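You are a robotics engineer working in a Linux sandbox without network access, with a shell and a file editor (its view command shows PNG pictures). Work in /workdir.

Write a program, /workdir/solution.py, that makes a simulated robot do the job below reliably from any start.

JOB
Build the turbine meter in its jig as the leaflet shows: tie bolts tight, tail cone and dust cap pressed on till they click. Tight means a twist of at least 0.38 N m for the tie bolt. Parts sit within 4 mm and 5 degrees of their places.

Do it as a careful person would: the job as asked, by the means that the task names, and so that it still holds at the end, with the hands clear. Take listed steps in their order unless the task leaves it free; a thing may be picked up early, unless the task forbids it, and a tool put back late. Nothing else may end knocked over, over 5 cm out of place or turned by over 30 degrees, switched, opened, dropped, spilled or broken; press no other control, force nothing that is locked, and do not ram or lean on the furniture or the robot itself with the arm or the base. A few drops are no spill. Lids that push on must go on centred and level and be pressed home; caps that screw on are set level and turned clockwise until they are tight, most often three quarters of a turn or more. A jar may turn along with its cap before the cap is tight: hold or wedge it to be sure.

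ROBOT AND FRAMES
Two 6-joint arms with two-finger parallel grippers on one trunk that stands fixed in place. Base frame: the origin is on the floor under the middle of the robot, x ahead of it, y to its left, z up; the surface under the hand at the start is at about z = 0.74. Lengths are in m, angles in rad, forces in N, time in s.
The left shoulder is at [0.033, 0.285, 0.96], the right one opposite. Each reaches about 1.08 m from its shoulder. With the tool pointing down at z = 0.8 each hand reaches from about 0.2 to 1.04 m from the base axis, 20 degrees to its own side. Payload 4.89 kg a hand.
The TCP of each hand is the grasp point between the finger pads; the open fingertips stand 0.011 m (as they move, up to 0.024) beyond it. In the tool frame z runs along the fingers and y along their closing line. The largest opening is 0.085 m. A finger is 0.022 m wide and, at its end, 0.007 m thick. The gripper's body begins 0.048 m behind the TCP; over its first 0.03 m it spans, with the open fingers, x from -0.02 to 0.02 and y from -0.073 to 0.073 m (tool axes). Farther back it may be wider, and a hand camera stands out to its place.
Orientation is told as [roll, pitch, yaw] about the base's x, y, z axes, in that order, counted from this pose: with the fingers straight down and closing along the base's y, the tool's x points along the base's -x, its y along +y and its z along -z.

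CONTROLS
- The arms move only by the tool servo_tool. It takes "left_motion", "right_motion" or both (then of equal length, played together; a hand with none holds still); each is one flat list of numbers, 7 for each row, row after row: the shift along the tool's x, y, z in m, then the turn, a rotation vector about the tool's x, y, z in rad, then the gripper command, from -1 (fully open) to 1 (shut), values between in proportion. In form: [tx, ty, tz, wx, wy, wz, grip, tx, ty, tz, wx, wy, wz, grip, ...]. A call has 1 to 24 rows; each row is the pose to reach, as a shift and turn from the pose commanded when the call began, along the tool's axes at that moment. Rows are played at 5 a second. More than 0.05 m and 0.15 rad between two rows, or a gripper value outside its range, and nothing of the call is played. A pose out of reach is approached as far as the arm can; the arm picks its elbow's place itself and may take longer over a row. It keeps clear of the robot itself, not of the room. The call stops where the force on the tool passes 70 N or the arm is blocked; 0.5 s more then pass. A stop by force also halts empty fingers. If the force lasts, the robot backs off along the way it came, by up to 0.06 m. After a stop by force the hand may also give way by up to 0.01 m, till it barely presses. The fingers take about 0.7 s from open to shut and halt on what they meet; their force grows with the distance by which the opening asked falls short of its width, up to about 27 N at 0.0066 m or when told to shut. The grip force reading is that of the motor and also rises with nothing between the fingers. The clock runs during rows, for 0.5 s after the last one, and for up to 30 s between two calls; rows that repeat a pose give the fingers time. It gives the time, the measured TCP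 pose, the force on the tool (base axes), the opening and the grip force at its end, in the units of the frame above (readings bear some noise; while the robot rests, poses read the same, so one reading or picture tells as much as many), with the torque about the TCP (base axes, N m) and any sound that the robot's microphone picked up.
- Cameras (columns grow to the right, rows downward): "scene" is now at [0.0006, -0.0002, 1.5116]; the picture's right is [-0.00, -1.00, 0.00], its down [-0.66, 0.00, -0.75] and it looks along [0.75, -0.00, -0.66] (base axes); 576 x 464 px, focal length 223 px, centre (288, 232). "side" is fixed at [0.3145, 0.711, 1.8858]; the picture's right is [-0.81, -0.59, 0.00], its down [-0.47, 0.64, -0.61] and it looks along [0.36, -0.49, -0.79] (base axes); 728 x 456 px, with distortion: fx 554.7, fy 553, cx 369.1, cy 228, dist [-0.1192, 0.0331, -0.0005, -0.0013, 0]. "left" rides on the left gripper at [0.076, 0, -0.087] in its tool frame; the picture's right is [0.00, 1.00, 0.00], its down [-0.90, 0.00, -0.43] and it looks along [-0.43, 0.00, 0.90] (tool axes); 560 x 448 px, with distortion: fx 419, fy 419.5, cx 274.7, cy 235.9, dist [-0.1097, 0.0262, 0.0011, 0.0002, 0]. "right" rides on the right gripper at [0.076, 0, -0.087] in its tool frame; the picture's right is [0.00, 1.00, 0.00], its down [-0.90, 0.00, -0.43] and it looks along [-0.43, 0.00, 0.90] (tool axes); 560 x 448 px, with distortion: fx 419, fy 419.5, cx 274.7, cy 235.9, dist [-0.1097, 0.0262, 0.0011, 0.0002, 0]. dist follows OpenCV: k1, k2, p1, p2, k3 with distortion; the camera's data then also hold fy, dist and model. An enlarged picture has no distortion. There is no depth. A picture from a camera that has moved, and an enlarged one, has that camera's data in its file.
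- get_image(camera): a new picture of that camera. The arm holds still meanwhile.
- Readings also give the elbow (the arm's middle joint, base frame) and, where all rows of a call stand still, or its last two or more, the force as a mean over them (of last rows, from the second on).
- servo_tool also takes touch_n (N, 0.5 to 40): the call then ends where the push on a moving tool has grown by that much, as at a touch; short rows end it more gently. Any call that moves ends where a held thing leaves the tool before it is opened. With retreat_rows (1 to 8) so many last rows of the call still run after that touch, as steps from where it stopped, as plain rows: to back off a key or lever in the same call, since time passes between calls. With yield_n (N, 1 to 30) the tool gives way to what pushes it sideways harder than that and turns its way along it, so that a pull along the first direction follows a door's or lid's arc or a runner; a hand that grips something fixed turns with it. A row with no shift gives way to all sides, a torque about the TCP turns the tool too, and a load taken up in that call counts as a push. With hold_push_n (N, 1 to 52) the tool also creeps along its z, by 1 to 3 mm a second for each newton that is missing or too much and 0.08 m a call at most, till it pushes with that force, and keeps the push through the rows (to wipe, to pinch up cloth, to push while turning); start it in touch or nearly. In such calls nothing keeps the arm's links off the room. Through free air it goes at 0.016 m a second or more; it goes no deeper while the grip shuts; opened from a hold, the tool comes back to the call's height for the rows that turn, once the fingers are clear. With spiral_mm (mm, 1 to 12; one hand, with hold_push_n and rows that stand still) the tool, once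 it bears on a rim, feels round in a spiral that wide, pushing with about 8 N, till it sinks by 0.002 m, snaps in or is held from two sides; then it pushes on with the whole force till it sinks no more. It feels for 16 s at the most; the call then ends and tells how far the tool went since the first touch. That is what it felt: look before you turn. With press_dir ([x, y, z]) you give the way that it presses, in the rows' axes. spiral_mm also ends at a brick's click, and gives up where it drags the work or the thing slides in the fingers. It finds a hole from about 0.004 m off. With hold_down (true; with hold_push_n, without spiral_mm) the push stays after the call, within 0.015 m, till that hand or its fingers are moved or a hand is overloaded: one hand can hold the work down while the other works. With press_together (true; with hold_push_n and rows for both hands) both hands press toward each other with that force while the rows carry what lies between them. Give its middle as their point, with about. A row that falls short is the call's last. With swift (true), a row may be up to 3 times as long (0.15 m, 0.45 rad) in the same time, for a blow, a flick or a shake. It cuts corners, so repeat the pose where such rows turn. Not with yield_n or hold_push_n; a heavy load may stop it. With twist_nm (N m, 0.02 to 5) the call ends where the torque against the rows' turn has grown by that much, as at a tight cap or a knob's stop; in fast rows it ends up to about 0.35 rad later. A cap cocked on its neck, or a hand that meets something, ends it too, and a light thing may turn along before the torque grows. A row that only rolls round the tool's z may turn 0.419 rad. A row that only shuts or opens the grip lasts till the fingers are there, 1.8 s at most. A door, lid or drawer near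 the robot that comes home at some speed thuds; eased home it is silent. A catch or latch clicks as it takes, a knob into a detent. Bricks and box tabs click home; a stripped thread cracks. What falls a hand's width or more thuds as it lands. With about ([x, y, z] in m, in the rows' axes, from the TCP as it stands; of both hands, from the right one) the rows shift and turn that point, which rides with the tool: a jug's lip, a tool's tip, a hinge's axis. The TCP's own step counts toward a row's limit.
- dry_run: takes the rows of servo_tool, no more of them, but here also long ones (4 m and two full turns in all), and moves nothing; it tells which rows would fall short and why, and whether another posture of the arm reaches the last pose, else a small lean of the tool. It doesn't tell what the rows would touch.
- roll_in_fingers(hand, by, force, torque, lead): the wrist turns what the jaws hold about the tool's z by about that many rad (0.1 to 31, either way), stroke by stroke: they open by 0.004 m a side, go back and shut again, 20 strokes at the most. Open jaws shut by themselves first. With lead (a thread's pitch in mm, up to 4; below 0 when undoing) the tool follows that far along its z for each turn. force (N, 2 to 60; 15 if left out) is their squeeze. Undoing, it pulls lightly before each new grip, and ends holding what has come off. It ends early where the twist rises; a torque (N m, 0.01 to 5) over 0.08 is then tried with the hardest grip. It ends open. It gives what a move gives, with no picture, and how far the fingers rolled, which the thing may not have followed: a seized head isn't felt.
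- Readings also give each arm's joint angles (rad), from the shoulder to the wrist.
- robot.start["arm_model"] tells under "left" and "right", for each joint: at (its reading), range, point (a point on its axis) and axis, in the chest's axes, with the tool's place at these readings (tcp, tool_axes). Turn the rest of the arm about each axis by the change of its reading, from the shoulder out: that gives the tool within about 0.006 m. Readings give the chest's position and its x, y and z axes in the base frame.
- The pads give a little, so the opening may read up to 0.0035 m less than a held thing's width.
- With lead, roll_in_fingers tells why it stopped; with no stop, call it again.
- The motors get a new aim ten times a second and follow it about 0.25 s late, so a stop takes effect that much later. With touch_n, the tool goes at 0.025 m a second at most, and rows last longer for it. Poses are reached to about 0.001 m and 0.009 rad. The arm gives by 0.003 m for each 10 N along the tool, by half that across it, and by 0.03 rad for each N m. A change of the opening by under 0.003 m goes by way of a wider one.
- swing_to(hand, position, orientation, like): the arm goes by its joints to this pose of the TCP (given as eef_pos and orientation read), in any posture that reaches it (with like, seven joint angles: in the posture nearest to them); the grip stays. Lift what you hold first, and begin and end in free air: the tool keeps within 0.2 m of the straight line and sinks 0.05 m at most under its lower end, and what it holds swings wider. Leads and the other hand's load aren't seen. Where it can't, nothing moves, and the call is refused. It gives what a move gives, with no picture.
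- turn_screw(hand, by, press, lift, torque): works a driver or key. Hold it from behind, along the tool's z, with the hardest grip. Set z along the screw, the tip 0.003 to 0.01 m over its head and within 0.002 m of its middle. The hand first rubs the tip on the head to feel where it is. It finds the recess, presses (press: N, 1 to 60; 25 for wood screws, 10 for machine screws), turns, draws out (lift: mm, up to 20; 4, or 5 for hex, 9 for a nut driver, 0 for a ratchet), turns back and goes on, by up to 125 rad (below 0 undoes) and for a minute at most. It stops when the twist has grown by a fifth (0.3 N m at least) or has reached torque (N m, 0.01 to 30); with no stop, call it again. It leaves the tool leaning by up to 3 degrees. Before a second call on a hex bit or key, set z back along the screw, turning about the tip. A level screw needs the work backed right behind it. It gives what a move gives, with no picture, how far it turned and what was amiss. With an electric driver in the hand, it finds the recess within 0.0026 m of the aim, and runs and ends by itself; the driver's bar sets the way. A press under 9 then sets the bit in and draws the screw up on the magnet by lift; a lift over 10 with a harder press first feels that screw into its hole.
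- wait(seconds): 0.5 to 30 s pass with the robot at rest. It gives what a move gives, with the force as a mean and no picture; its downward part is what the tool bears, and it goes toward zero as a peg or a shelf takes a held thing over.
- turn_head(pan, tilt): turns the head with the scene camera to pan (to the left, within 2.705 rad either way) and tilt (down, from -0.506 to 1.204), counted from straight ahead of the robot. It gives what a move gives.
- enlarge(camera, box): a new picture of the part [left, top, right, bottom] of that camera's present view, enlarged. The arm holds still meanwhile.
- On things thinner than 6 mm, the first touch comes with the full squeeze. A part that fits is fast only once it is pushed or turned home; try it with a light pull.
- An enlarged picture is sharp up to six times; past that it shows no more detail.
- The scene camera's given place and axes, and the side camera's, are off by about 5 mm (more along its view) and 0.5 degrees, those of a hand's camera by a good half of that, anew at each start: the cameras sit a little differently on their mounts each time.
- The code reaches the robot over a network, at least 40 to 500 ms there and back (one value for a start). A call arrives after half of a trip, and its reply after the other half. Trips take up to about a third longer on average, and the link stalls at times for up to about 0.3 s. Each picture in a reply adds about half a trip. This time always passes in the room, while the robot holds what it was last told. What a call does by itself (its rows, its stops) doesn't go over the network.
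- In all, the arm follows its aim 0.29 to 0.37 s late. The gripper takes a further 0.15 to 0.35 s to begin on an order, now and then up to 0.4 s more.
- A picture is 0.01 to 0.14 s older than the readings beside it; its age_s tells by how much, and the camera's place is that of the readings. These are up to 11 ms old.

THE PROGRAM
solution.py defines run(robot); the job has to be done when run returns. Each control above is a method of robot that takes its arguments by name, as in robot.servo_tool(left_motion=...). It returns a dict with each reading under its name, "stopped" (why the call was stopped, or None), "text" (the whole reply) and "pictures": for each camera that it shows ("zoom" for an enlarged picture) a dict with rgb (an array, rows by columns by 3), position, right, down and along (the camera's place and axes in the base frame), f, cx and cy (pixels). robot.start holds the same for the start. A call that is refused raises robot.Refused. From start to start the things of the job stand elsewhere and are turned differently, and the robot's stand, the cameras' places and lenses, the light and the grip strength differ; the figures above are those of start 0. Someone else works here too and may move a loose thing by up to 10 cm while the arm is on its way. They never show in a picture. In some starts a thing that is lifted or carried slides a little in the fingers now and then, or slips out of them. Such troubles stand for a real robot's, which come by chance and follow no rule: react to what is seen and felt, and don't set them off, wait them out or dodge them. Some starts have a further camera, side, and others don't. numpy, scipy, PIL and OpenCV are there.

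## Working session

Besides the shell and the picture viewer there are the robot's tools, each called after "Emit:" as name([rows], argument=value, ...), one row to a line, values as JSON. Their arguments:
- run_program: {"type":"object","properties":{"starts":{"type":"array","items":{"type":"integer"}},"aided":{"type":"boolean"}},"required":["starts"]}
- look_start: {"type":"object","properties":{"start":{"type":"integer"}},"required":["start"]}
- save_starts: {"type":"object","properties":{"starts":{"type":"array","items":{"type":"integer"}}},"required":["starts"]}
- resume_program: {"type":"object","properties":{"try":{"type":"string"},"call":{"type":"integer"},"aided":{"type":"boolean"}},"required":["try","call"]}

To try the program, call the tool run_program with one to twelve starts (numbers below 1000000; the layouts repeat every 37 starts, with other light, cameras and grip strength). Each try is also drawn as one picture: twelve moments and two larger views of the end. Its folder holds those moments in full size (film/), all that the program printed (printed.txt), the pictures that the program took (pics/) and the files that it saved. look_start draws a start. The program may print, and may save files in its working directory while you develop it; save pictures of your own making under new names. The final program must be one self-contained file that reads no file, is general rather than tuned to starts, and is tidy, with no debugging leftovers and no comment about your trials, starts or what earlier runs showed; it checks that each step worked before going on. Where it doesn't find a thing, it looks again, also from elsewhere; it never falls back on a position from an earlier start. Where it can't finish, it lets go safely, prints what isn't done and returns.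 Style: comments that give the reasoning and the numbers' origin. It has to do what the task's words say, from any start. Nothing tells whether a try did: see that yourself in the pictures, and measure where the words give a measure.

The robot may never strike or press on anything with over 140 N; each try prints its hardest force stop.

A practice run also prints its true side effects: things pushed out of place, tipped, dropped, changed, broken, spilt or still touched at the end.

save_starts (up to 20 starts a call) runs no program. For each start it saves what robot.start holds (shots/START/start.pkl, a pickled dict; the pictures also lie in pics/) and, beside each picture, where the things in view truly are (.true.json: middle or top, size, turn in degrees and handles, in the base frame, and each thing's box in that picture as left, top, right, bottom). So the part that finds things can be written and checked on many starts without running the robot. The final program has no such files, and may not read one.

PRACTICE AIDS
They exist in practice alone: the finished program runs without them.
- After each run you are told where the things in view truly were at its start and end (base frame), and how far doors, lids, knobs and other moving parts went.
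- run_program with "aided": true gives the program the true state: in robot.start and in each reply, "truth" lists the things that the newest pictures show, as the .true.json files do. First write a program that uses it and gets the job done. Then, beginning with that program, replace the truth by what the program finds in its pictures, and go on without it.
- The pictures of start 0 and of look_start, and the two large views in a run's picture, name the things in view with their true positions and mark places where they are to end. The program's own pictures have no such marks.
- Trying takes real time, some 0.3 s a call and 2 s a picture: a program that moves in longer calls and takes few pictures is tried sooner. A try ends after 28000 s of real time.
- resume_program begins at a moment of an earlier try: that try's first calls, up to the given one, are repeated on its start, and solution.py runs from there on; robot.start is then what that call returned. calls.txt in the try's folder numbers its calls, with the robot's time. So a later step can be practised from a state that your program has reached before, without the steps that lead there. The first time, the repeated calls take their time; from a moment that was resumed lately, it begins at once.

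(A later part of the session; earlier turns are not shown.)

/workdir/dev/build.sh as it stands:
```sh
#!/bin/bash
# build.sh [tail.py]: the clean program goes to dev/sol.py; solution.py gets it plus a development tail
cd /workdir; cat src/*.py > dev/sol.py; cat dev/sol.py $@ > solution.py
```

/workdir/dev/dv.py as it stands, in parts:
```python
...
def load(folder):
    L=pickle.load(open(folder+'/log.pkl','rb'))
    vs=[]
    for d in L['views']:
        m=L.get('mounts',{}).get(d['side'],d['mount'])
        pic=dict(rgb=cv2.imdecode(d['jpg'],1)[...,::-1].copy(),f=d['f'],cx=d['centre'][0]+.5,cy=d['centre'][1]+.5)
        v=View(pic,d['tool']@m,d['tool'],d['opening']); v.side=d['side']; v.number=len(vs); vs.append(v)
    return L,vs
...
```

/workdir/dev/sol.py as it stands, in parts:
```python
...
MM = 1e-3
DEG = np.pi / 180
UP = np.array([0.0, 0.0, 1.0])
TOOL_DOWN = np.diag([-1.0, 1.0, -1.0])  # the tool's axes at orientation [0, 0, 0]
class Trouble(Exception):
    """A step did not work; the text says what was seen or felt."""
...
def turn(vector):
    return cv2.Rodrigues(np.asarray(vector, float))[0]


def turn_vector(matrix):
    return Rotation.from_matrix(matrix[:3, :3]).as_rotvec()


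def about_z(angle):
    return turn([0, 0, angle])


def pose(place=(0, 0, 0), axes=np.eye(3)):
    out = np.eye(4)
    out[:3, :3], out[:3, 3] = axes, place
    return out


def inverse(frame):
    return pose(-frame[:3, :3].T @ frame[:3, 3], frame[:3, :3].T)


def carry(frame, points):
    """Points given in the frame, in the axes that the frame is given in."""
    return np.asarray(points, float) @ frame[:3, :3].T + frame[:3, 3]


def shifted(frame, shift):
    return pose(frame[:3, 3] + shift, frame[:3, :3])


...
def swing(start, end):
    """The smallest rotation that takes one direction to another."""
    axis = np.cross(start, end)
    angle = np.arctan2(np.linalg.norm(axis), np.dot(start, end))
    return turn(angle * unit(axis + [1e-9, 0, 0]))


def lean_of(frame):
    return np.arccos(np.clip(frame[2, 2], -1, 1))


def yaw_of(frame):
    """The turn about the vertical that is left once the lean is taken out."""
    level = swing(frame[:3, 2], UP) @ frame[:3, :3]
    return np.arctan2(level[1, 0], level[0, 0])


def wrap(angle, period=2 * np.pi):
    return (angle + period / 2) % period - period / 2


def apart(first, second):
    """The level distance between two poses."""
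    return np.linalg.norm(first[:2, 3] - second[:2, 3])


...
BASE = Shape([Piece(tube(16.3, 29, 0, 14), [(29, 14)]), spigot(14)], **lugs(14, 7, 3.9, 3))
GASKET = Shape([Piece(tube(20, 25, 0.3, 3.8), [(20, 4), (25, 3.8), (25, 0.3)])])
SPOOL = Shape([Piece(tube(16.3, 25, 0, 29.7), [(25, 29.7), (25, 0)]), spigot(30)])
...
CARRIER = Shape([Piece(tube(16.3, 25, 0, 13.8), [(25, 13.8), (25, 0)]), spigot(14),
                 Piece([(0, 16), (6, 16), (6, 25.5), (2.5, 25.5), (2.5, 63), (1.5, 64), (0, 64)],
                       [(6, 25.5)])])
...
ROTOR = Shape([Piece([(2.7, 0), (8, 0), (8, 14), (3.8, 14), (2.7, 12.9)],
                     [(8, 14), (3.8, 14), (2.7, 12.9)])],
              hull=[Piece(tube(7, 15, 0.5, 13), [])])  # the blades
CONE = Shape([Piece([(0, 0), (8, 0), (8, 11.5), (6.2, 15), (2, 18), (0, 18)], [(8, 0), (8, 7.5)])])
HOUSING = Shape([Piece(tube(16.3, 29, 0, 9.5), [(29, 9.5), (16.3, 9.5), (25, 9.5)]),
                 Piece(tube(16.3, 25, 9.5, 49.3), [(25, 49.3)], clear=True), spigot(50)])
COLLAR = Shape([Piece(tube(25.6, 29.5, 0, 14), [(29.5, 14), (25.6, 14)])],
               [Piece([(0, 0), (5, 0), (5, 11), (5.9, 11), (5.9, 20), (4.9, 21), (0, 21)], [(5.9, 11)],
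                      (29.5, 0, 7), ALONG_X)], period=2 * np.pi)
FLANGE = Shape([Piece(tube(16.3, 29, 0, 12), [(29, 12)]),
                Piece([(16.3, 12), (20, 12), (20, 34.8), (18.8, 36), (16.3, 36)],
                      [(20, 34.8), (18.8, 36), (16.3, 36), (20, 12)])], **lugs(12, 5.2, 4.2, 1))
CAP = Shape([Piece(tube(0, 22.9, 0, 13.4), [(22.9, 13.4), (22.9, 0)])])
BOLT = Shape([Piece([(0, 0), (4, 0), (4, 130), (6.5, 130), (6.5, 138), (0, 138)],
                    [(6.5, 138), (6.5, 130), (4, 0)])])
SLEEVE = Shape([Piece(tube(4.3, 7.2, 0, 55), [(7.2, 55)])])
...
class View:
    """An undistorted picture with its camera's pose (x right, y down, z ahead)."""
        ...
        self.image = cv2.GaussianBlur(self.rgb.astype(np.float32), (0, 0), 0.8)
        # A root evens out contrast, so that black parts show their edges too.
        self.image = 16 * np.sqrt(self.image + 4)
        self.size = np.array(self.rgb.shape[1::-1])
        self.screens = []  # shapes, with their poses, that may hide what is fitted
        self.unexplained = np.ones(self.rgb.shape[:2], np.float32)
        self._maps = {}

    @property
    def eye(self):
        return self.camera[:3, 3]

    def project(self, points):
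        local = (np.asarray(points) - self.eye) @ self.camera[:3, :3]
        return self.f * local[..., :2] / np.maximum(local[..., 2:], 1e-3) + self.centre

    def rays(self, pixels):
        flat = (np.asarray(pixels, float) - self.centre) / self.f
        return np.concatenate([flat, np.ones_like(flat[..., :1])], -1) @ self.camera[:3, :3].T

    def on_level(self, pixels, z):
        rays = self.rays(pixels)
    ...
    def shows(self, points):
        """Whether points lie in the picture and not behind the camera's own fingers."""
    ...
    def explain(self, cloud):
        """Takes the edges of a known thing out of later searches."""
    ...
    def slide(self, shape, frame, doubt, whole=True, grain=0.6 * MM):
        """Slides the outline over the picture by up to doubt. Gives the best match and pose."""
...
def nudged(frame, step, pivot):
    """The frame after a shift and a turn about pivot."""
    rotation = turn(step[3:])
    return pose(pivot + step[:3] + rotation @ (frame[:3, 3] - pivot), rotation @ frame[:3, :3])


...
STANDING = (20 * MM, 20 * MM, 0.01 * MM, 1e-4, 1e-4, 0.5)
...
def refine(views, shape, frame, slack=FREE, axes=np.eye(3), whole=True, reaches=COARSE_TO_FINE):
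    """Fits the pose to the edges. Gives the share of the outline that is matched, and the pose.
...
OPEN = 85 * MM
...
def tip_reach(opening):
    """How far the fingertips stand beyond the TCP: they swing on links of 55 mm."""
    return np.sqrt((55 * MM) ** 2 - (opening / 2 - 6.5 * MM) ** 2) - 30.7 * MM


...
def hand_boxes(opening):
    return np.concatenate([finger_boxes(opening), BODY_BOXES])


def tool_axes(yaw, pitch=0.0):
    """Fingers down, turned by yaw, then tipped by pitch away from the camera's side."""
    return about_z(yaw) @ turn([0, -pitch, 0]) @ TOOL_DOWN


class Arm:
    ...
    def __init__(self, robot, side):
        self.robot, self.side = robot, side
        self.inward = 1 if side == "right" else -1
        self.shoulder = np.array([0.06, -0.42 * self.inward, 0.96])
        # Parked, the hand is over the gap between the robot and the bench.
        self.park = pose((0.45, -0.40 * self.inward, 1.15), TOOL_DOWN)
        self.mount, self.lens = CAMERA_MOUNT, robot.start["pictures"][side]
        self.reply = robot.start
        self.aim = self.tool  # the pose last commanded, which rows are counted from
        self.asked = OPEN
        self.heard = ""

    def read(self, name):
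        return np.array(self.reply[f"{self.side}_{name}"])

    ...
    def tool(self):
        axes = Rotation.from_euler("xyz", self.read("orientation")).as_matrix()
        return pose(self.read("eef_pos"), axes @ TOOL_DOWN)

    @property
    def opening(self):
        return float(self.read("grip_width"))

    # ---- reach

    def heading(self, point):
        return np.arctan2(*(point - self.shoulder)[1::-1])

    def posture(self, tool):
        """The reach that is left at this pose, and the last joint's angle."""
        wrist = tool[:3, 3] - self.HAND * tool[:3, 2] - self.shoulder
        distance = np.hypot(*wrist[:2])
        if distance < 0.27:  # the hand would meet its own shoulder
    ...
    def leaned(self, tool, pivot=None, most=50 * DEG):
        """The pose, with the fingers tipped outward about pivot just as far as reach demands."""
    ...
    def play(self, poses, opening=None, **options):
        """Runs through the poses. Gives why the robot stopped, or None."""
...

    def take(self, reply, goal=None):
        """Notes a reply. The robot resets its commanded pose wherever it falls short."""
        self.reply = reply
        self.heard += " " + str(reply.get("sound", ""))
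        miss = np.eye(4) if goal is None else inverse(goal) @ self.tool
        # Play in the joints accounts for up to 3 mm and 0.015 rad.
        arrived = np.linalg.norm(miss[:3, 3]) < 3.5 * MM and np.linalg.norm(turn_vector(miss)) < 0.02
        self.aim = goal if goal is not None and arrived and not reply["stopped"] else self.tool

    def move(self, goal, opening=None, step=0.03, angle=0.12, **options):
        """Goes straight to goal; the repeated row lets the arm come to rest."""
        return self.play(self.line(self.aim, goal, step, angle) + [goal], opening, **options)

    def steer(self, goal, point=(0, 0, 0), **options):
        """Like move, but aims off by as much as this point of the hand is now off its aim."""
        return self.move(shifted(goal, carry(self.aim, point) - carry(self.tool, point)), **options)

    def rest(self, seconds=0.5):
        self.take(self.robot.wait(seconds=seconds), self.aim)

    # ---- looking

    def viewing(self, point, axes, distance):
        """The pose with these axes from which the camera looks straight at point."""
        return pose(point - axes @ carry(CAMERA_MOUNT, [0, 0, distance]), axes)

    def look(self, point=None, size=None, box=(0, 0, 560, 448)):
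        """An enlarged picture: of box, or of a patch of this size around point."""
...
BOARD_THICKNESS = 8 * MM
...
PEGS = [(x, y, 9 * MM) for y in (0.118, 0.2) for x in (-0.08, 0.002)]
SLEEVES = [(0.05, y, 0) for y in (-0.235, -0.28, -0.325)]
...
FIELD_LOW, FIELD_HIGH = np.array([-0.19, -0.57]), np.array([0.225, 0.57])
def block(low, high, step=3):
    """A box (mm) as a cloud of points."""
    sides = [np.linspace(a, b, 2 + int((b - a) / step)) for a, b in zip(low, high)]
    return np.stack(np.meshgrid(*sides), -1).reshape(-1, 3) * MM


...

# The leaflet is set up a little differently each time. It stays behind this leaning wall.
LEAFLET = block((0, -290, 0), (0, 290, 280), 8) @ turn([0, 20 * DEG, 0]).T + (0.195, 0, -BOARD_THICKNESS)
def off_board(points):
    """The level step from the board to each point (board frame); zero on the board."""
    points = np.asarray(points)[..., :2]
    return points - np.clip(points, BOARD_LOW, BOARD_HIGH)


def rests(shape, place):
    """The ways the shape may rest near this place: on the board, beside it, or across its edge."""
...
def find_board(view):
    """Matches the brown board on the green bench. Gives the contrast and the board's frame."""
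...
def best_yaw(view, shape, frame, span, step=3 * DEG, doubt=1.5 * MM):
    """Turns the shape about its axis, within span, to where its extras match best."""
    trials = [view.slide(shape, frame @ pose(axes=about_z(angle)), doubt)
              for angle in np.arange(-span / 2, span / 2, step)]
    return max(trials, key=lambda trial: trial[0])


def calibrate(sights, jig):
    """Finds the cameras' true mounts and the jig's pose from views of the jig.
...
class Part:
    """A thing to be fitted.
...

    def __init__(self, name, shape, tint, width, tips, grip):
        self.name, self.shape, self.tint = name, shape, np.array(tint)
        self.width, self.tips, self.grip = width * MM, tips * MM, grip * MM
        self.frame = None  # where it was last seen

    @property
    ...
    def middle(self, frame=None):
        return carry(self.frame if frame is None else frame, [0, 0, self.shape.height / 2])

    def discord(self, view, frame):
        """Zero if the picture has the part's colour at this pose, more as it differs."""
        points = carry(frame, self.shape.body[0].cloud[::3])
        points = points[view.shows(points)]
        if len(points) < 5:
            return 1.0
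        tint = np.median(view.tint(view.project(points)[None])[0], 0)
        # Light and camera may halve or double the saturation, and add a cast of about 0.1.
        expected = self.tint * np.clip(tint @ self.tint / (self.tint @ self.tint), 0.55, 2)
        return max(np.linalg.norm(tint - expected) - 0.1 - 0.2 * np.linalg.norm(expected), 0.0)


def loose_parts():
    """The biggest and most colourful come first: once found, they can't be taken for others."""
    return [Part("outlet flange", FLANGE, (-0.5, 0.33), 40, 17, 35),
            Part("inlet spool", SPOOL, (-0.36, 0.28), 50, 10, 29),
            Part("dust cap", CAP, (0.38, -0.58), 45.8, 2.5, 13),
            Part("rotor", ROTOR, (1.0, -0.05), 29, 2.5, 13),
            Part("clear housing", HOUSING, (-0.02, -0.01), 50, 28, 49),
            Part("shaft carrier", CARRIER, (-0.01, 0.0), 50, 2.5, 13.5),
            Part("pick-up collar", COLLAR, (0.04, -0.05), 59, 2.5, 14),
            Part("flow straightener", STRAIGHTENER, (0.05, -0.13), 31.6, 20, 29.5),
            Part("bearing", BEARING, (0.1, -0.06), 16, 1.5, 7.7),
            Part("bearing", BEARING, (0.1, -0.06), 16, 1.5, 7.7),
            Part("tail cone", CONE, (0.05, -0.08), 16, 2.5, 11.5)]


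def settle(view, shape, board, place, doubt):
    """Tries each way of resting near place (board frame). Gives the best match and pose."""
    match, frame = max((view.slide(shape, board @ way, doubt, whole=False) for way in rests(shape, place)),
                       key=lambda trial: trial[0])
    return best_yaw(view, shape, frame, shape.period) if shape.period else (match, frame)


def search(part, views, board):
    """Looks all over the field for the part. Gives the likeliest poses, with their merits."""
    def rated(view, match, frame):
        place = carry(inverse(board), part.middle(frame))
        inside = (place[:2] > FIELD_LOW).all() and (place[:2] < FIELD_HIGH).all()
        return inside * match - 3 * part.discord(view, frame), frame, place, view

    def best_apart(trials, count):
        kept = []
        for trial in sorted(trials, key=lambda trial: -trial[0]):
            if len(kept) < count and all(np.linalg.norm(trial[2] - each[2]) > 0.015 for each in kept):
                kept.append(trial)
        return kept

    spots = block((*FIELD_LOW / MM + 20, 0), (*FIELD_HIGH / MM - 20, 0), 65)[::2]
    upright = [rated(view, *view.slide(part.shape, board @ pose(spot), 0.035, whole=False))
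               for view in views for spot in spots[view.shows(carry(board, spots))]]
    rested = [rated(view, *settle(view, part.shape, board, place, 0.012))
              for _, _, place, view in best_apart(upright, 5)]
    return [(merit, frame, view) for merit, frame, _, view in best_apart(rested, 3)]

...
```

```bash
cd /workdir && python3 - <<'E'
p='src/d_hand.py'; s=open(p).read()
s=s.replace('''def tool_axes(yaw''','''def clearance(tool, opening, cloud):
    """The least distance between the hand and a cloud of points, up to 20 mm."""
    local = carry(inverse(tool), cloud)
    least = 0.02
    for low, high in hand_boxes(opening):
        gaps = np.maximum(np.maximum(low - local, local - high), 0)
        least = np.sqrt(np.einsum("ij,ij->i", gaps, gaps).min(initial=least ** 2))
    return least


def tool_axes(yaw''')
old=s[s.index('    def take(self'):s.index('    def rest(self')]
new='''    def take(self, reply, goal=None):
        """Notes a reply. The robot resets its commanded pose wherever it falls short."""
        self.reply = reply
        miss = np.eye(4) if goal is None else inverse(goal) @ self.tool
        # Play in the joints accounts for up to 3 mm and 0.015 rad.
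        arrived = np.linalg.norm(miss[:3, 3]) < 3.5 * MM and np.linalg.norm(turn_vector(miss)) < 0.02
        self.aim = goal if goal is not None and arrived and not reply["stopped"] else self.tool

    def move(self, goal, opening=None, step=0.03, angle=0.12, **options):
        """Goes straight to goal; the repeated row lets the arm come to rest."""
        return self.play(self.line(self.aim, goal, step, angle) + [goal], opening, **options)

    def steer(self, goal, point=(0, 0, 0), **options):
        """Like move, but counted from where this point of the hand truly is.

        A turn of under 0.008 rad is the wrist's play, and would only swing to the other side.
        """
        true = self.tool
        slight = np.linalg.norm(turn_vector(inverse(self.aim) @ true)) < 0.008
        axes = (self.aim if slight else true)[:3, :3]
        self.aim = pose(carry(true, point) - axes @ point, axes)
        return self.move(goal, **options)

    def grip(self, opening):
        self.play([self.aim], opening)

'''
s=s.replace(old,new).replace('''        self.heard = ""
''','')
s=s.replace('''    # ---- reach
''','''    @property
    def force(self):
        return self.read("wrist_force")

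    # ---- reach
''')
open(p,'w').write(s)

p='src/e_parts.py'; s=open(p).read()
s=s.replace('''    def __init__(self, name, shape, tint, width, tips, grip):
''','''    def __init__(self, name, shape, tint, width, tips, grip, holder=None):
''')
s=s.replace('''        self.frame = None  # where it was last seen
''','''        self.holder = holder  # its place on a peg or in a sleeve, in the board's frame
        self.frame = None  # where it was last seen
        self.misses = []  # places where a close look didn't find it
''')
s=s.replace('''            Part("tail cone", CONE, (0.05, -0.08), 16, 2.5, 11.5)]
''','''            Part("tail cone", CONE, (0.05, -0.08), 16, 2.5, 11.5),
            *[Part("gasket", GASKET, (-0.39, -0.37), 50, -1, 3.8, peg) for peg in PEGS],
            *[Part("tie bolt", BOLT, (0.03, -0.03), 13, 131, 138, sleeve) for sleeve in SLEEVES]]
''').replace('''Part("rotor", ROTOR, (1.0, -0.05), 29,''','''Part("rotor", ROTOR, (1.0, -0.05), 30,''')
s=s.replace('''    def discord(self''','''    def grasp(self, yaw, pitch):
        """The tool's pose in the part's frame. Tipped pads take it near their lower corner."""
        axes = tool_axes(yaw, pitch)
        contact = [5 * MM * np.clip(pitch / (16 * DEG), -1, 1), 0, tip_reach(self.width)]
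        return pose(UP * self.tips - axes @ contact, axes)

    def discord(self''')
old=s[s.index('def search(part'):]
new='''def search(part, views, board):
    """Looks all over the field for the part. Gives the merit and pose of the likeliest find."""
    def rated(view, match, frame):
        place = carry(inverse(board), part.middle(frame))
        inside = (place[:2] > FIELD_LOW).all() and (place[:2] < FIELD_HIGH).all()
        misses = sum(apart(frame, miss) < 0.012 for miss in part.misses)
        return inside * match - 3 * part.discord(view, frame) - 0.15 * misses, frame, place, view

    spots = block((*FIELD_LOW / MM + 20, 0), (*FIELD_HIGH / MM - 20, 0), 65)[::2]
    upright = [rated(view, *view.slide(part.shape, board @ pose(spot), 0.035, whole=False))
               for view in views for spot in spots[view.shows(carry(board, spots))]]
    finds = []
    for _, _, place, view in sorted(upright, key=lambda trial: -trial[0]):
        if len(finds) < 5 and all(np.linalg.norm(place - find[2]) > 0.015 for find in finds):
            ways = [board @ way for way in rests(part.shape, place)]
            finds.append(rated(view, *likeliest(view, part.shape, ways, 0.012)))
    return max(finds, key=lambda find: find[0])[:2]
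'''
s=s.replace(old,new)
old=s[s.index('def settle(view'):s.index('def search(part')]
new='''def likeliest(view, shape, ways, doubt):
    """Tries each of several poses. Gives the best match and pose."""
    match, frame = max((view.slide(shape, way, doubt, whole=False) for way in ways),
                       key=lambda trial: trial[0])
    return best_yaw(view, shape, frame, shape.period) if shape.period else (match, frame)


'''
s=s.replace(old,new)
open(p,'w').write(s)
E
cat > src/f_bench.py <<'E'


# --------------------------------------------------------------------------
# The bench: where things are, and safe moves among them
# --------------------------------------------------------------------------

FOUND = 0.36  # true finds rate 0.4 to 0.8 in a survey, chance ones up to 0.35
MATCHED = 0.4  # a close fit matches 0.5 to 0.9 of a true outline


class Bench:
    def __init__(self, robot):
        self.robot = robot
        self.arms = [Arm(robot, side) for side in ("left", "right")]
        self.workers = []  # the arms that reach the jig
        self.board = None
        self.loose, self.fitted = loose_parts(), []
        self.surveys = 0

    def clouds(self, without=None):
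        parts = [part.cloud for part in self.loose + self.fitted
                 if part is not without and part.frame is not None]
        return [carry(self.board, cloud) for cloud in FITTINGS] + parts

    def obstacles(self, point, without):
        """The points of all things that a hand working at point could meet."""
        cloud = np.vstack(self.clouds(without) + [carry(self.board, LEAFLET)])
        return cloud[np.hypot(*(cloud - point)[:, :2].T) < 0.2]

    # ---- moving

    def travel(self, arm, goal, opening=None, below=0.025):
        """Goes to goal by way of a height that clears everything on the bench.

        below: how far the fingers or their load hang under the TCP.
        """
        for other in self.arms:
            if other is not arm and apart(other.aim, other.park) > 0.01:
                self.cross(other, other.park, OPEN, 0.025)
        self.cross(arm, goal, opening, below)

    def cross(self, arm, goal, opening, below):
        # The bolts in their sleeves stand 138 mm high, the finished meter 165 mm.
        height = self.board[2, 3] + 0.18 + below
        path = [arm.aim]
        if apart(arm.aim, goal) > 0.015:
            for end in (arm.aim, goal):
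                over = arm.leaned(shifted(end, UP * max(height - end[2, 3], 0)))
                path += arm.line(path[-1], end if over is None else over, 0.04, 0.13)
        path += arm.line(path[-1], goal, 0.03, 0.12)
        stopped = arm.play(path[1:] + [goal], opening)
        if stopped:
            raise Trouble(f"the {arm.side} arm was stopped on its way: {stopped}")

    def sight(self, arm, point, yaw, pitch, distance):
        """Takes the hand to where its camera looks at point."""
        goal = arm.leaned(arm.viewing(point, tool_axes(yaw, pitch), distance), point)
        self.travel(arm, goal, OPEN)

    # ---- finding

    def find_jig(self):
        contrast, self.board = find_board(View(self.robot.start["pictures"]["scene"]))
        jig = self.board[:3, 3]
        self.workers = [arm for arm in self.arms if np.hypot(*(jig - arm.shoulder)[:2]) < 0.97]
        sights = []
        for arm in self.workers:
            heading = arm.heading(jig)
            if not sights:
                self.sight(arm, jig, heading, 0, 0.3)
                view = arm.look(jig, 0.22)
                frame = view.slide(BASE, self.board, 0.04, grain=1 * MM)[1]
                match, self.board = refine([view], BASE, best_yaw(view, BASE, frame, 18 * DEG)[1], STANDING)
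                jig = self.board[:3, 3]
            for yaw, pitch, distance in ((0, -20, 0.24), (80, 0, 0.23), (0, 20, 0.27), (-80, 0, 0.23)):
                self.sight(arm, jig, heading + yaw * DEG, pitch * DEG, distance)
                sights.append((arm, arm.look(jig, 0.15)))
        matches, self.board = calibrate(sights, self.board)
        for part in self.loose:
            if part.holder is not None:
                part.frame = self.board @ pose(part.holder)

    def survey(self):
        """Pictures the whole field and finds the loose parts. Each survey stands elsewhere."""
        yaw, pitch, distance = ((0, 0, 0.6), (50, -12, 0.5), (-50, -12, 0.5))[self.surveys % 3]
        self.surveys += 1
        views = []
        for side in (-1, 1):
            spot = carry(self.board, (0.11 if yaw == 0 else 0.02, 0.24 * side, 0))
            arm = min(self.workers, key=lambda each: np.linalg.norm(spot - each.shoulder))
            self.sight(arm, spot, yaw_of(self.board) + yaw * side * DEG, pitch * DEG, distance)
            views += [arm.look(carry(self.board, (x, y * side, 0)), 0.27)
                      for x in (-0.075, 0.11) for y in (0.125, 0.4)]
        sought = [part for part in self.loose if part.holder is None]
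        for part in sought:
            part.frame = None
        for cloud, view in itertools.product(self.clouds(), views):
            view.explain(cloud)
        for part in sought:
            merit, frame = search(part, views, self.board)
            note("survey", part.name, merit, frame)
            if merit > FOUND - 0.03 * min(self.surveys - 1, 4):
                part.frame = frame
                for view in views:
                    view.explain(part.cloud)

    def locate(self, arm, part):
        """Measures the part's pose in a close picture, and says whether it is there."""
        shape, known = part.shape, part.frame
        view = arm.look(part.middle(), 2 * shape.span + shape.height / 2 + 0.025)
        view.screens = [(SLEEVE, self.board @ pose(place)) for place in SLEEVES
                        if apart(self.board @ pose(place), known) < 0.06]
        if part.holder is None:
            levels = [0, -BOARD_THICKNESS]
            ways = rests(shape, carry(inverse(self.board), part.middle()))
            ways = [known] + [self.board @ way for way in ways]
        else:
            levels, ways = [part.holder[2]], [known]
        match, frame = refine([view], shape, likeliest(view, shape, ways, 0.01)[1],
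                              (0.01, 0.01, 2 * MM, 0.2, 0.2, 0.2))
        free = frame
        if lean_of(frame) < 2.5 * DEG and shape is not BOLT:
            frame = nudged(frame, np.r_[0, 0, 0, turn_vector(swing(frame[:3, 2], UP))], part.middle(frame))
        # One picture tells the distance poorly, but the part's lowest point rests on something.
        lowest = carry(frame, shape.cloud)[:, 2].min() - self.board[2, 3]
        error = min((level - lowest for level in levels), key=abs)
        ray = part.middle(frame) - view.eye
        frame = shifted(frame, ray * error / ray[2])
        note("locate", part.name, match, frame, error / MM, lean_of(free) / DEG, view=view, shape=shape, fit=free)
        if match < MATCHED or abs(error) > 5 * MM or part.discord(view, frame) > 0.1:
            part.misses.append(known)
            part.frame = part.holder = None
            return False
        part.frame = frame
        return True

    # ---- planning

    def room(self, arm, tool, opening, cloud, lift):
        """What it costs to work at this pose and to come and go by lift; infinite if it can't be."""
        (spare, roll), (spare_above, _) = arm.posture(tool), arm.posture(shifted(tool, lift))
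        spare = min(spare, spare_above)
        if spare < 0 or abs(roll) > arm.ROLL - 0.1:
            return np.inf
        gap = min(clearance(shifted(tool, share * lift), opening, cloud) for share in (0, 0.5, 1))
        if gap < 0.8 * MM:
            return np.inf
        return (roll / 3) ** 2 + (1 - min(spare / 0.025, 1)) ** 2 + 6 * MM / gap

    def picks(self, part):
        """All grasps of the part where it lies: (cost, arm, hold, opening), the cheapest first."""
        cloud = self.obstacles(part.middle(), part)
        found = []
        for yaw, pitch in itertools.product(np.arange(0, 360, 15) * DEG, np.arange(-32, 41, 8) * DEG):
            hold = part.grasp(yaw, pitch)
            # The fingertips keep 1.2 mm over the bench, and over the board where they pass it.
            tips = carry(inverse(self.board) @ part.frame @ hold,
                         [(x * MM, side * (part.width / 2 + y * MM), tip_reach(part.width))
                          for x in (-11, 0, 11) for y in (0, 14) for side in (-1, 1)])
            floor = -BOARD_THICKNESS * (np.linalg.norm(off_board(tips), axis=1) > 1.5 * MM)
            higher = max((floor + 1.2 * MM - tips[:, 2]).max(), 0) / part.frame[2, 2]
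            hold = shifted(hold, UP * higher)
            depth = part.grip - part.tips - higher
            if depth < 3 * MM or clearance(hold, part.width + 4 * MM, part.shape.cloud) < 1.5 * MM:
                continue
            for arm in self.workers:
                cost, opening = min((self.room(arm, part.frame @ hold, part.width + 2 * gap, cloud,
                                               HOVER * part.frame[:3, 2]) + extra, part.width + 2 * gap)
                                    for gap, extra in ((7 * MM, 0), (3 * MM, 1)))
                cost += (pitch / (20 * DEG)) ** 2 + (higher / (0.5 * depth)) ** 2
                found += [(cost, arm, hold, opening)] * int(cost < np.inf)
        return sorted(found, key=lambda pick: pick[0])

    def best_seat(self, arm, part, hold, goal, cloud):
        """The best of the poses that the goal allows, with its cost."""
        period = goal.period or 15 * DEG
        seats = [goal.frame @ pose(axes=about_z(angle)) for angle in np.arange(0, 2 * np.pi - 0.01, period)]
        costs = [self.room(arm, shifted(seat, UP * goal.drop) @ hold, part.width + 8 * MM, cloud,
                           UP * (goal.entry + ABOVE)) for seat in seats]
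        return min(costs), seats[int(np.argmin(costs))]

    def plan(self, part, goal):
        """The grasp that suits both the part's place and the goal: (arm, hold, opening), or None."""
        cloud = self.obstacles(goal.frame[:3, 3], part)
        least, best = np.inf, None
        for cost, arm, hold, opening in self.picks(part):
            if cost + 0.5 < least:
                cost += self.best_seat(arm, part, hold, goal, cloud)[0]
                if cost < least:
                    least, best = cost, (arm, hold, opening)
        return best


HOVER = 65 * MM  # the hand looks from this far over its grasp; enough to draw a bolt from its sleeve
ABOVE = 20 * MM  # a part is measured in the fingers this far over the stack


class Goal:
    """Where a part is to go.

    period: the turn after which the part sits as well; None if any turn will do.
    entry: how far over its seat it first meets anything.
    drop: how far over its seat it may be let go, where the fingers can't follow it.
    """

    def __init__(self, frame, period=None, entry=0.0, drop=0.0):
        self.frame, self.period, self.entry, self.drop = frame, period, entry, drop
E
sed -i 's/^# The leaflet is set up/FITTINGS = fittings()\n# The leaflet is set up/' src/e_board.py
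cat > src/g_job.py <<'E'


# --------------------------------------------------------------------------
# The job
# --------------------------------------------------------------------------

# The leaflet's order, with the height of each part's foot over the board and how
# far it may drop onto its seat (mm).
STEPS = [("gasket", 14, 6), ("inlet spool", 18, 0), ("flow straightener", 28, 14),
         ("gasket", 48, 6), ("shaft carrier", 52, 0),
         ("bearing", 77.5, 0), ("rotor", 85.5, 0), ("bearing", 99.5, 0), ("tail cone", 107.5, 0),
         ("gasket", 66, 6), ("clear housing", 70, 0), ("pick-up collar", 79.5, 0),
         ("gasket", 120, 6), ("outlet flange", 124, 0)]


class Job(Bench):
    def __init__(self, robot):
        super().__init__(robot)
        self.axis = None  # the middle of the stack's top part, as last measured

    def pick(self, part, goal):
        """Looks at the part, grips and lifts it. Gives the arm and its pose in the part's frame."""
        for _ in range(3):
            plan, before = self.plan(part, goal), part.frame
            if plan is None:
                raise Trouble(f"no grasp suits the {part.name}")
            arm, hold, opening = plan
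            hover = pose(UP * HOVER) @ hold
            note("plan", part.name, arm.side, opening / MM, arm.posture(part.frame @ hold), part.frame @ hold)
            self.travel(arm, part.frame @ hover, opening)
            if not self.locate(arm, part):
                raise Trouble(f"the {part.name} is not where it was seen")
            # The grasp keeps its direction in the room unless it depends on the part's turn.
            if not part.shape.period:
                part.frame = pose(part.frame[:3, 3], swing(before[:3, 2], part.frame[:3, 2]) @ before[:3, :3])
            change = inverse(before) @ part.frame
            if np.linalg.norm(change[:3, 3]) < 3 * MM and np.linalg.norm(turn_vector(change)) < 4 * DEG:
                break
        tips = (0, 0, tip_reach(part.width))
        over = max(part.grip - part.tips, 0) + 6 * MM
        arm.steer(part.frame @ pose(UP * over) @ hold, tips, step=0.012)
        stopped = arm.steer(part.frame @ hold, tips, step=0.003, touch_n=5)
        reached = inverse(part.frame) @ arm.tool
        note("down", (reached[:3, 3] - hold[:3, 3]) / MM, stopped)
        if reached[2, 3] - hold[2, 3] < 2 * MM:
            arm.grip(0)
        note("grip", arm.opening / MM, arm.force)
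        hold = inverse(part.frame) @ arm.tool
        # The pads give by up to 3.5 mm.
        if arm.asked > 0 or not -4.5 * MM < arm.opening - part.width < 1.5 * MM:
            arm.grip(opening)
            arm.move(part.frame @ hover)
            raise Trouble(f"the fingers didn't get the {part.name}")
        hold = hold @ pose((0, (hold[:3, 3] @ hold[:3, 1]) * -1, 0))  # closing centres it
        if arm.move(shifted(arm.aim, HOVER * part.frame[:3, 2]), step=0.01):
            raise Trouble(f"the {part.name} was lost on lifting: {arm.reply['stopped']}")
        return arm, hold

    def measure_hold(self, arm, part, hold):
        """How the part sits in the fingers now."""
        shape, guess = part.shape, arm.tool @ inverse(hold)
        view = arm.look(part.middle(guess), 2 * shape.span + shape.height / 2 + 0.015)
        guess = view.tool @ inverse(hold)
        frame = view.slide(shape, guess, 3 * MM, grain=0.3 * MM)[1]
        match, frame = refine([view], shape, frame, (5 * MM, 5 * MM, 1 * MM, 0.02, 0.1, 0.1), view.tool[:3, :3])
        change = inverse(guess) @ frame
        to_tool = view.tool[:3, :3].T
        note("hold", part.name, match, to_tool @ (frame[:3, 3] - guess[:3, 3]) / MM,
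             to_tool @ turn_vector(frame @ inverse(guess)) / DEG, view=view, shape=shape, fit=frame)
        if match < 0.25:
            raise Trouble(f"the {part.name} can't be made out in the fingers")
        return inverse(frame) @ view.tool

    def lower(self, arm, part, hold, goal):
        """Carries the part over the goal and lowers it till it bears. Gives the new hold and seat."""
        cloud = self.obstacles(goal.frame[:3, 3], part)
        seat = self.best_seat(arm, part, hold, goal, cloud)[1]
        self.travel(arm, shifted(seat, UP * (goal.entry + ABOVE)) @ hold, below=max(hold[2, 3], 0.025))
        hold = self.measure_hold(arm, part, hold)
        foot = inverse(hold)[:3, 3]

        def over(height):
            return shifted(seat, UP * height) @ hold

        def error():
            return carry(arm.tool, foot) - seat[:3, 3]

        arm.steer(over(goal.entry + 8 * MM), foot, step=0.006)
        for _ in range(3):
            arm.steer(over(goal.entry + 3 * MM), foot, step=0.003)
            note("aim", error() / MM)
            if np.hypot(*error()[:2]) < 0.5 * MM:
                break
        stopped = arm.move(over(-2.5 * MM), step=1.5 * MM, touch_n=6)
        note("lowered", error() / MM, arm.force, stopped, arm.reply.get("sound"))
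        if error()[2] > goal.drop + 1.5 * MM:
            arm.play([arm.aim] * 2, hold_push_n=10, spiral_mm=3, press_dir=[float(x) for x in -arm.aim[2, :3]])
            arm.aim = arm.tool
            note("spiral", error() / MM, arm.force, arm.reply["text"][-600:])
        return hold, seat

    def release(self, arm, part, goal):
        arm.move(shifted(arm.tool, UP * 0.5 * MM))
        arm.grip(part.width + 8 * MM)
        arm.move(shifted(arm.aim, UP * (goal.entry + ABOVE)), step=0.012)

    def check(self, arm, part, seat):
        """Measures where the part has come to rest."""
        view = arm.look(part.middle(seat), 2 * part.shape.span + part.shape.height / 2 + 0.015)
        view.screens = [(BASE, self.board)] + [(each.shape, each.frame) for each in self.fitted]
        frame = view.slide(part.shape, seat, 2 * MM, grain=0.3 * MM)[1]
        match, frame = refine([view], part.shape, frame, (2 * MM, 2 * MM, 2 * MM, 0.1, 0.1, 0.1))
        level = refine([view], part.shape, view.slide(part.shape, seat, 2 * MM, grain=0.3 * MM)[1], STANDING)
        note("check", part.name, match, (frame[:3, 3] - seat[:3, 3]) / MM, lean_of(frame) / DEG,
             level[0], (level[1][:3, 3] - self.board[:3, 3]) / MM, wrap(yaw_of(frame) - yaw_of(seat)) / DEG,
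             view=view, shape=part.shape, fit=frame)
        return level[1]

    def fit(self, name, height, drop):
        for attempt in range(4):
            parts = [part for part in self.loose if part.name == name and part.frame is not None]
            if not parts:
                self.survey()
                continue
            part = parts[0]
            top = max([24 * MM] + [each.cloud[:, 2].max() - self.board[2, 3] for each in self.fitted])
            yaw = np.pi if part.shape is COLLAR else 0
            frame = pose((*self.axis, self.board[2, 3] + height * MM), self.board[:3, :3] @ about_z(yaw))
            goal = Goal(frame, part.shape.period, top - height * MM, drop * MM)
            try:
                arm, hold = self.pick(part, goal)
            except Trouble as trouble:
                print(trouble)
                self.survey()
                continue
            hold, seat = self.lower(arm, part, hold, goal)
            if part.shape in (CONE, CAP):
                stopped = arm.move(shifted(seat, -UP * 0.012) @ hold, step=1 * MM, touch_n=30)
                note("pressed", (carry(arm.tool, inverse(hold)[:3, 3]) - seat[:3, 3]) / MM, arm.force, arm.reply["text"][-400:])
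            self.release(arm, part, goal)
            part.frame = self.check(arm, part, seat)
            if part.shape in (SPOOL, CARRIER, HOUSING, FLANGE):
                self.axis = part.frame[:2, 3]
            self.loose.remove(part)
            self.fitted.append(part)
            return
        raise Trouble(f"the {name} is not fitted")
E
cat > dev/log.py <<'E'


# ---- development aids
import pickle, time
np.set_printoptions(suppress=True, precision=2, linewidth=200)
LOG = {"views": [], "events": [], "moves": [], "lines": []}
STATE = {}
SHAPE_NAMES = {id(v): k for k, v in list(globals().items()) if isinstance(v, Shape)}
_look, _take = Arm.look, Arm.take
def _logged_look(self, *a, **k):
    v = _look(self, *a, **k)
    LOG["views"].append(dict(side=self.side, jpg=cv2.imencode(".png", v.rgb[..., ::-1])[1], f=v.f, centre=v.centre, tool=v.tool,
                             opening=v.opening, mount=self.mount, clock=self.reply["clock"]))
    v.number = len(LOG["views"]) - 1
    return v
def _logged_take(self, reply, *a, **k):
    _take(self, reply, *a, **k)
    STATE["clock"] = reply["clock"]
    LOG["moves"].append(dict(side=self.side, goal=a[0] if a else None, tool=self.tool, joints=self.read("joint angles"), force=self.force,
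                             moment=self.read("moment"), opening=self.opening, text=reply["text"], clock=reply["clock"], stopped=reply["stopped"]))
Arm.look, Arm.take = _logged_look, _logged_take
def _fmt(x):
    if isinstance(x, np.ndarray) and x.shape == (4, 4):
        up = x if x[2, 2] > 0 else x @ pose(axes=TOOL_DOWN)
        return "(%.1f %.1f %.1f l%.1f y%.0f)" % (*x[:3, 3] * 1000, lean_of(up) / DEG, yaw_of(up) / DEG)
    if isinstance(x, (np.ndarray, tuple, list)):
        return "[" + " ".join(_fmt(y) for y in x) + "]"
    if isinstance(x, (float, np.floating)):
        return "%.2f" % x
    return str(x).replace("\n", " | ")
def note(*a, view=None, shape=None, fit=None):
    line = "%5.0f " % STATE.get("clock", 0) + " ".join(_fmt(x) for x in a)
    if view is not None:
        line += " #%d" % view.number
        LOG["events"].append(dict(what=a[0], name=a[1], view=view.number, shape=SHAPE_NAMES.get(id(shape)), fit=fit, line=line,
                                  screens=[(SHAPE_NAMES[id(s)], f) for s, f in view.screens]))
    LOG["lines"].append(line)
def save_log(job=None):
    if job is not None and job.board is not None:
        LOG["board"] = job.board
        LOG["mounts"] = {a.side: a.mount for a in job.arms}
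    pickle.dump(LOG, open("log.pkl", "wb"))
    open("notes.txt", "w").write("\n".join(LOG["lines"]) + "\n")
E
cat > dev/t2.py <<'E'

def run(robot):
    job = Job(robot)
    try:
        job.find_jig()
        job.axis = job.board[:2, 3]
        job.survey()
        for step in STEPS:
            job.fit(*step)
    except Exception:
        import traceback; print(traceback.format_exc()[-700:])
    finally:
        save_log(job)
E
dev/build.sh dev/log.py dev/t2.py && cat > dev/fake.py <<'E'
"""Offline: plan all steps from the true layout, to check the planner."""
from dv import *
import sol
sol.note=lambda *a,**k:None
class R: pass
TN={'bearing':'ball bearing'}
def job_for(s):
    r=R(); r.start=pickle.load(open('/workdir/shots/%d/start.pkl'%s,'rb')); j=Job(r)
    L,vs=load('/workdir/runs/008_start%d'%s); j.board=L['board']; j.axis=j.board[:2,3]
    j.workers=[a for a in j.arms if np.hypot(*(j.board[:3,3]-a.shoulder)[:2])<0.97]
    f='/workdir/dev/layout%d.pkl'%s
    for p in j.loose:
        if p.holder is not None: p.frame=j.board@pose(p.holder)
    if not os.path.exists(f):
        wide=[i for i,v in enumerate(vs) if v.f<500]; tiles=[vs[i+k] for i in wide for k in (1,2,3,4)]
        for c,v in itertools.product(j.clouds(),tiles): v.explain(c)
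        for p in j.loose:
            if p.holder is None:
                m,p.frame=search(p,tiles,j.board)
                if s==7 and p.name=='bearing' and m<0.36: p.frame=pose((0.864,-0.388,0.748))
                for v in tiles: v.explain(p.cloud)
        pickle.dump([p.frame for p in j.loose],open(f,'wb'))
    for p,T in zip(j.loose,pickle.load(open(f,'rb'))): p.frame=T
    return j
if __name__=='__main__':
  for s in map(int,sys.argv[1:]):
    j=job_for(s); out=[]; t0=time.time()
    for name,height,drop in STEPS:
        part=[p for p in j.loose if p.name==name][0]
        top=max([24*MM]+[e.cloud[:,2].max()-j.board[2,3] for e in j.fitted])
        frame=pose((*j.axis,j.board[2,3]+height*MM),j.board[:3,:3]@about_z(np.pi*(part.shape is COLLAR)))
        goal=Goal(frame,part.shape.period,top-height*MM,drop*MM); pl=j.plan(part,goal)
        if pl is None: out.append(name[-5:]+' NONE(%d)'%len(j.picks(part)))
        else:
            a,h,o=pl; out.append('%s %s p%.0f r%.0f%s'%(name[-4:],a.side[0],np.arcsin(-h[2,0])/DEG,a.posture(part.frame@h)[1]/DEG,' narrow' if o-part.width<0.01 else ''))
        part.frame=frame; j.loose.remove(part); j.fitted.append(part)
    print(s,'%.0fs'%(time.time()-t0),' | '.join(out),flush=True)
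E
cd dev; export OMP_NUM_THREADS=1 OPENBLAS_NUM_THREADS=1; (python3 fake.py 0 1 2 3 4 5 > /tmp/a 2>&1 & python3 fake.py 6 7 8 9 10 11 > /tmp/b 2>&1; wait); cat /tmp/a /tmp/b
```

```text
Still running in the background as job /tmp/bash_jobs.1000/70ed1aed82ce (pid 2348).
```

```bash
cat /tmp/a /tmp/b; kill -- -$(cat /tmp/bash_jobs.1000/70ed1aed82ce/pid)
```

```text
0 202s sket r p-0 r2 | pool l p-0 r-1 | ener l p-0 r-5 | sket r p-0 r5 | rier l p-0 r6 | ring l p8 r5 | otor r p8 r-7 | ring r p-0 r-11 | cone r p-0 r-1 | sket r p-0 r-3 | sing r p-0 r-5 | llar r p-0 r-29 | sket l p-0 r-5 | ange l p8 r0
1 192s sket l p-0 r-2 | pool l p-0 r-4 | ener r p8 r-69 | sket l p-0 r-3 | rier l p-0 r6 | ring l p-0 r39 | otor l p-0 r35 | ring r p24 r-1 | cone r p8 r-21 | sket l p-0 r7 | sing l p8 r2 | llar r p8 r18 | sket l p-0 r6 | ange l p8 r-13
6 370s sket r p-0 r2 | pool l p-0 r6 | ener l p-0 r-16 | sket r p-0 r5 | rier l p-0 r-8 | ring r p-0 r-5 | otor r p-0 r-22 | ring r p-0 r1 | cone r p-0 r-0 | sket r p-0 r-3 | sing l p-0 r4 | llar r p-0 r69 | sket l p-0 r-5 | ange l p-0 r18
```

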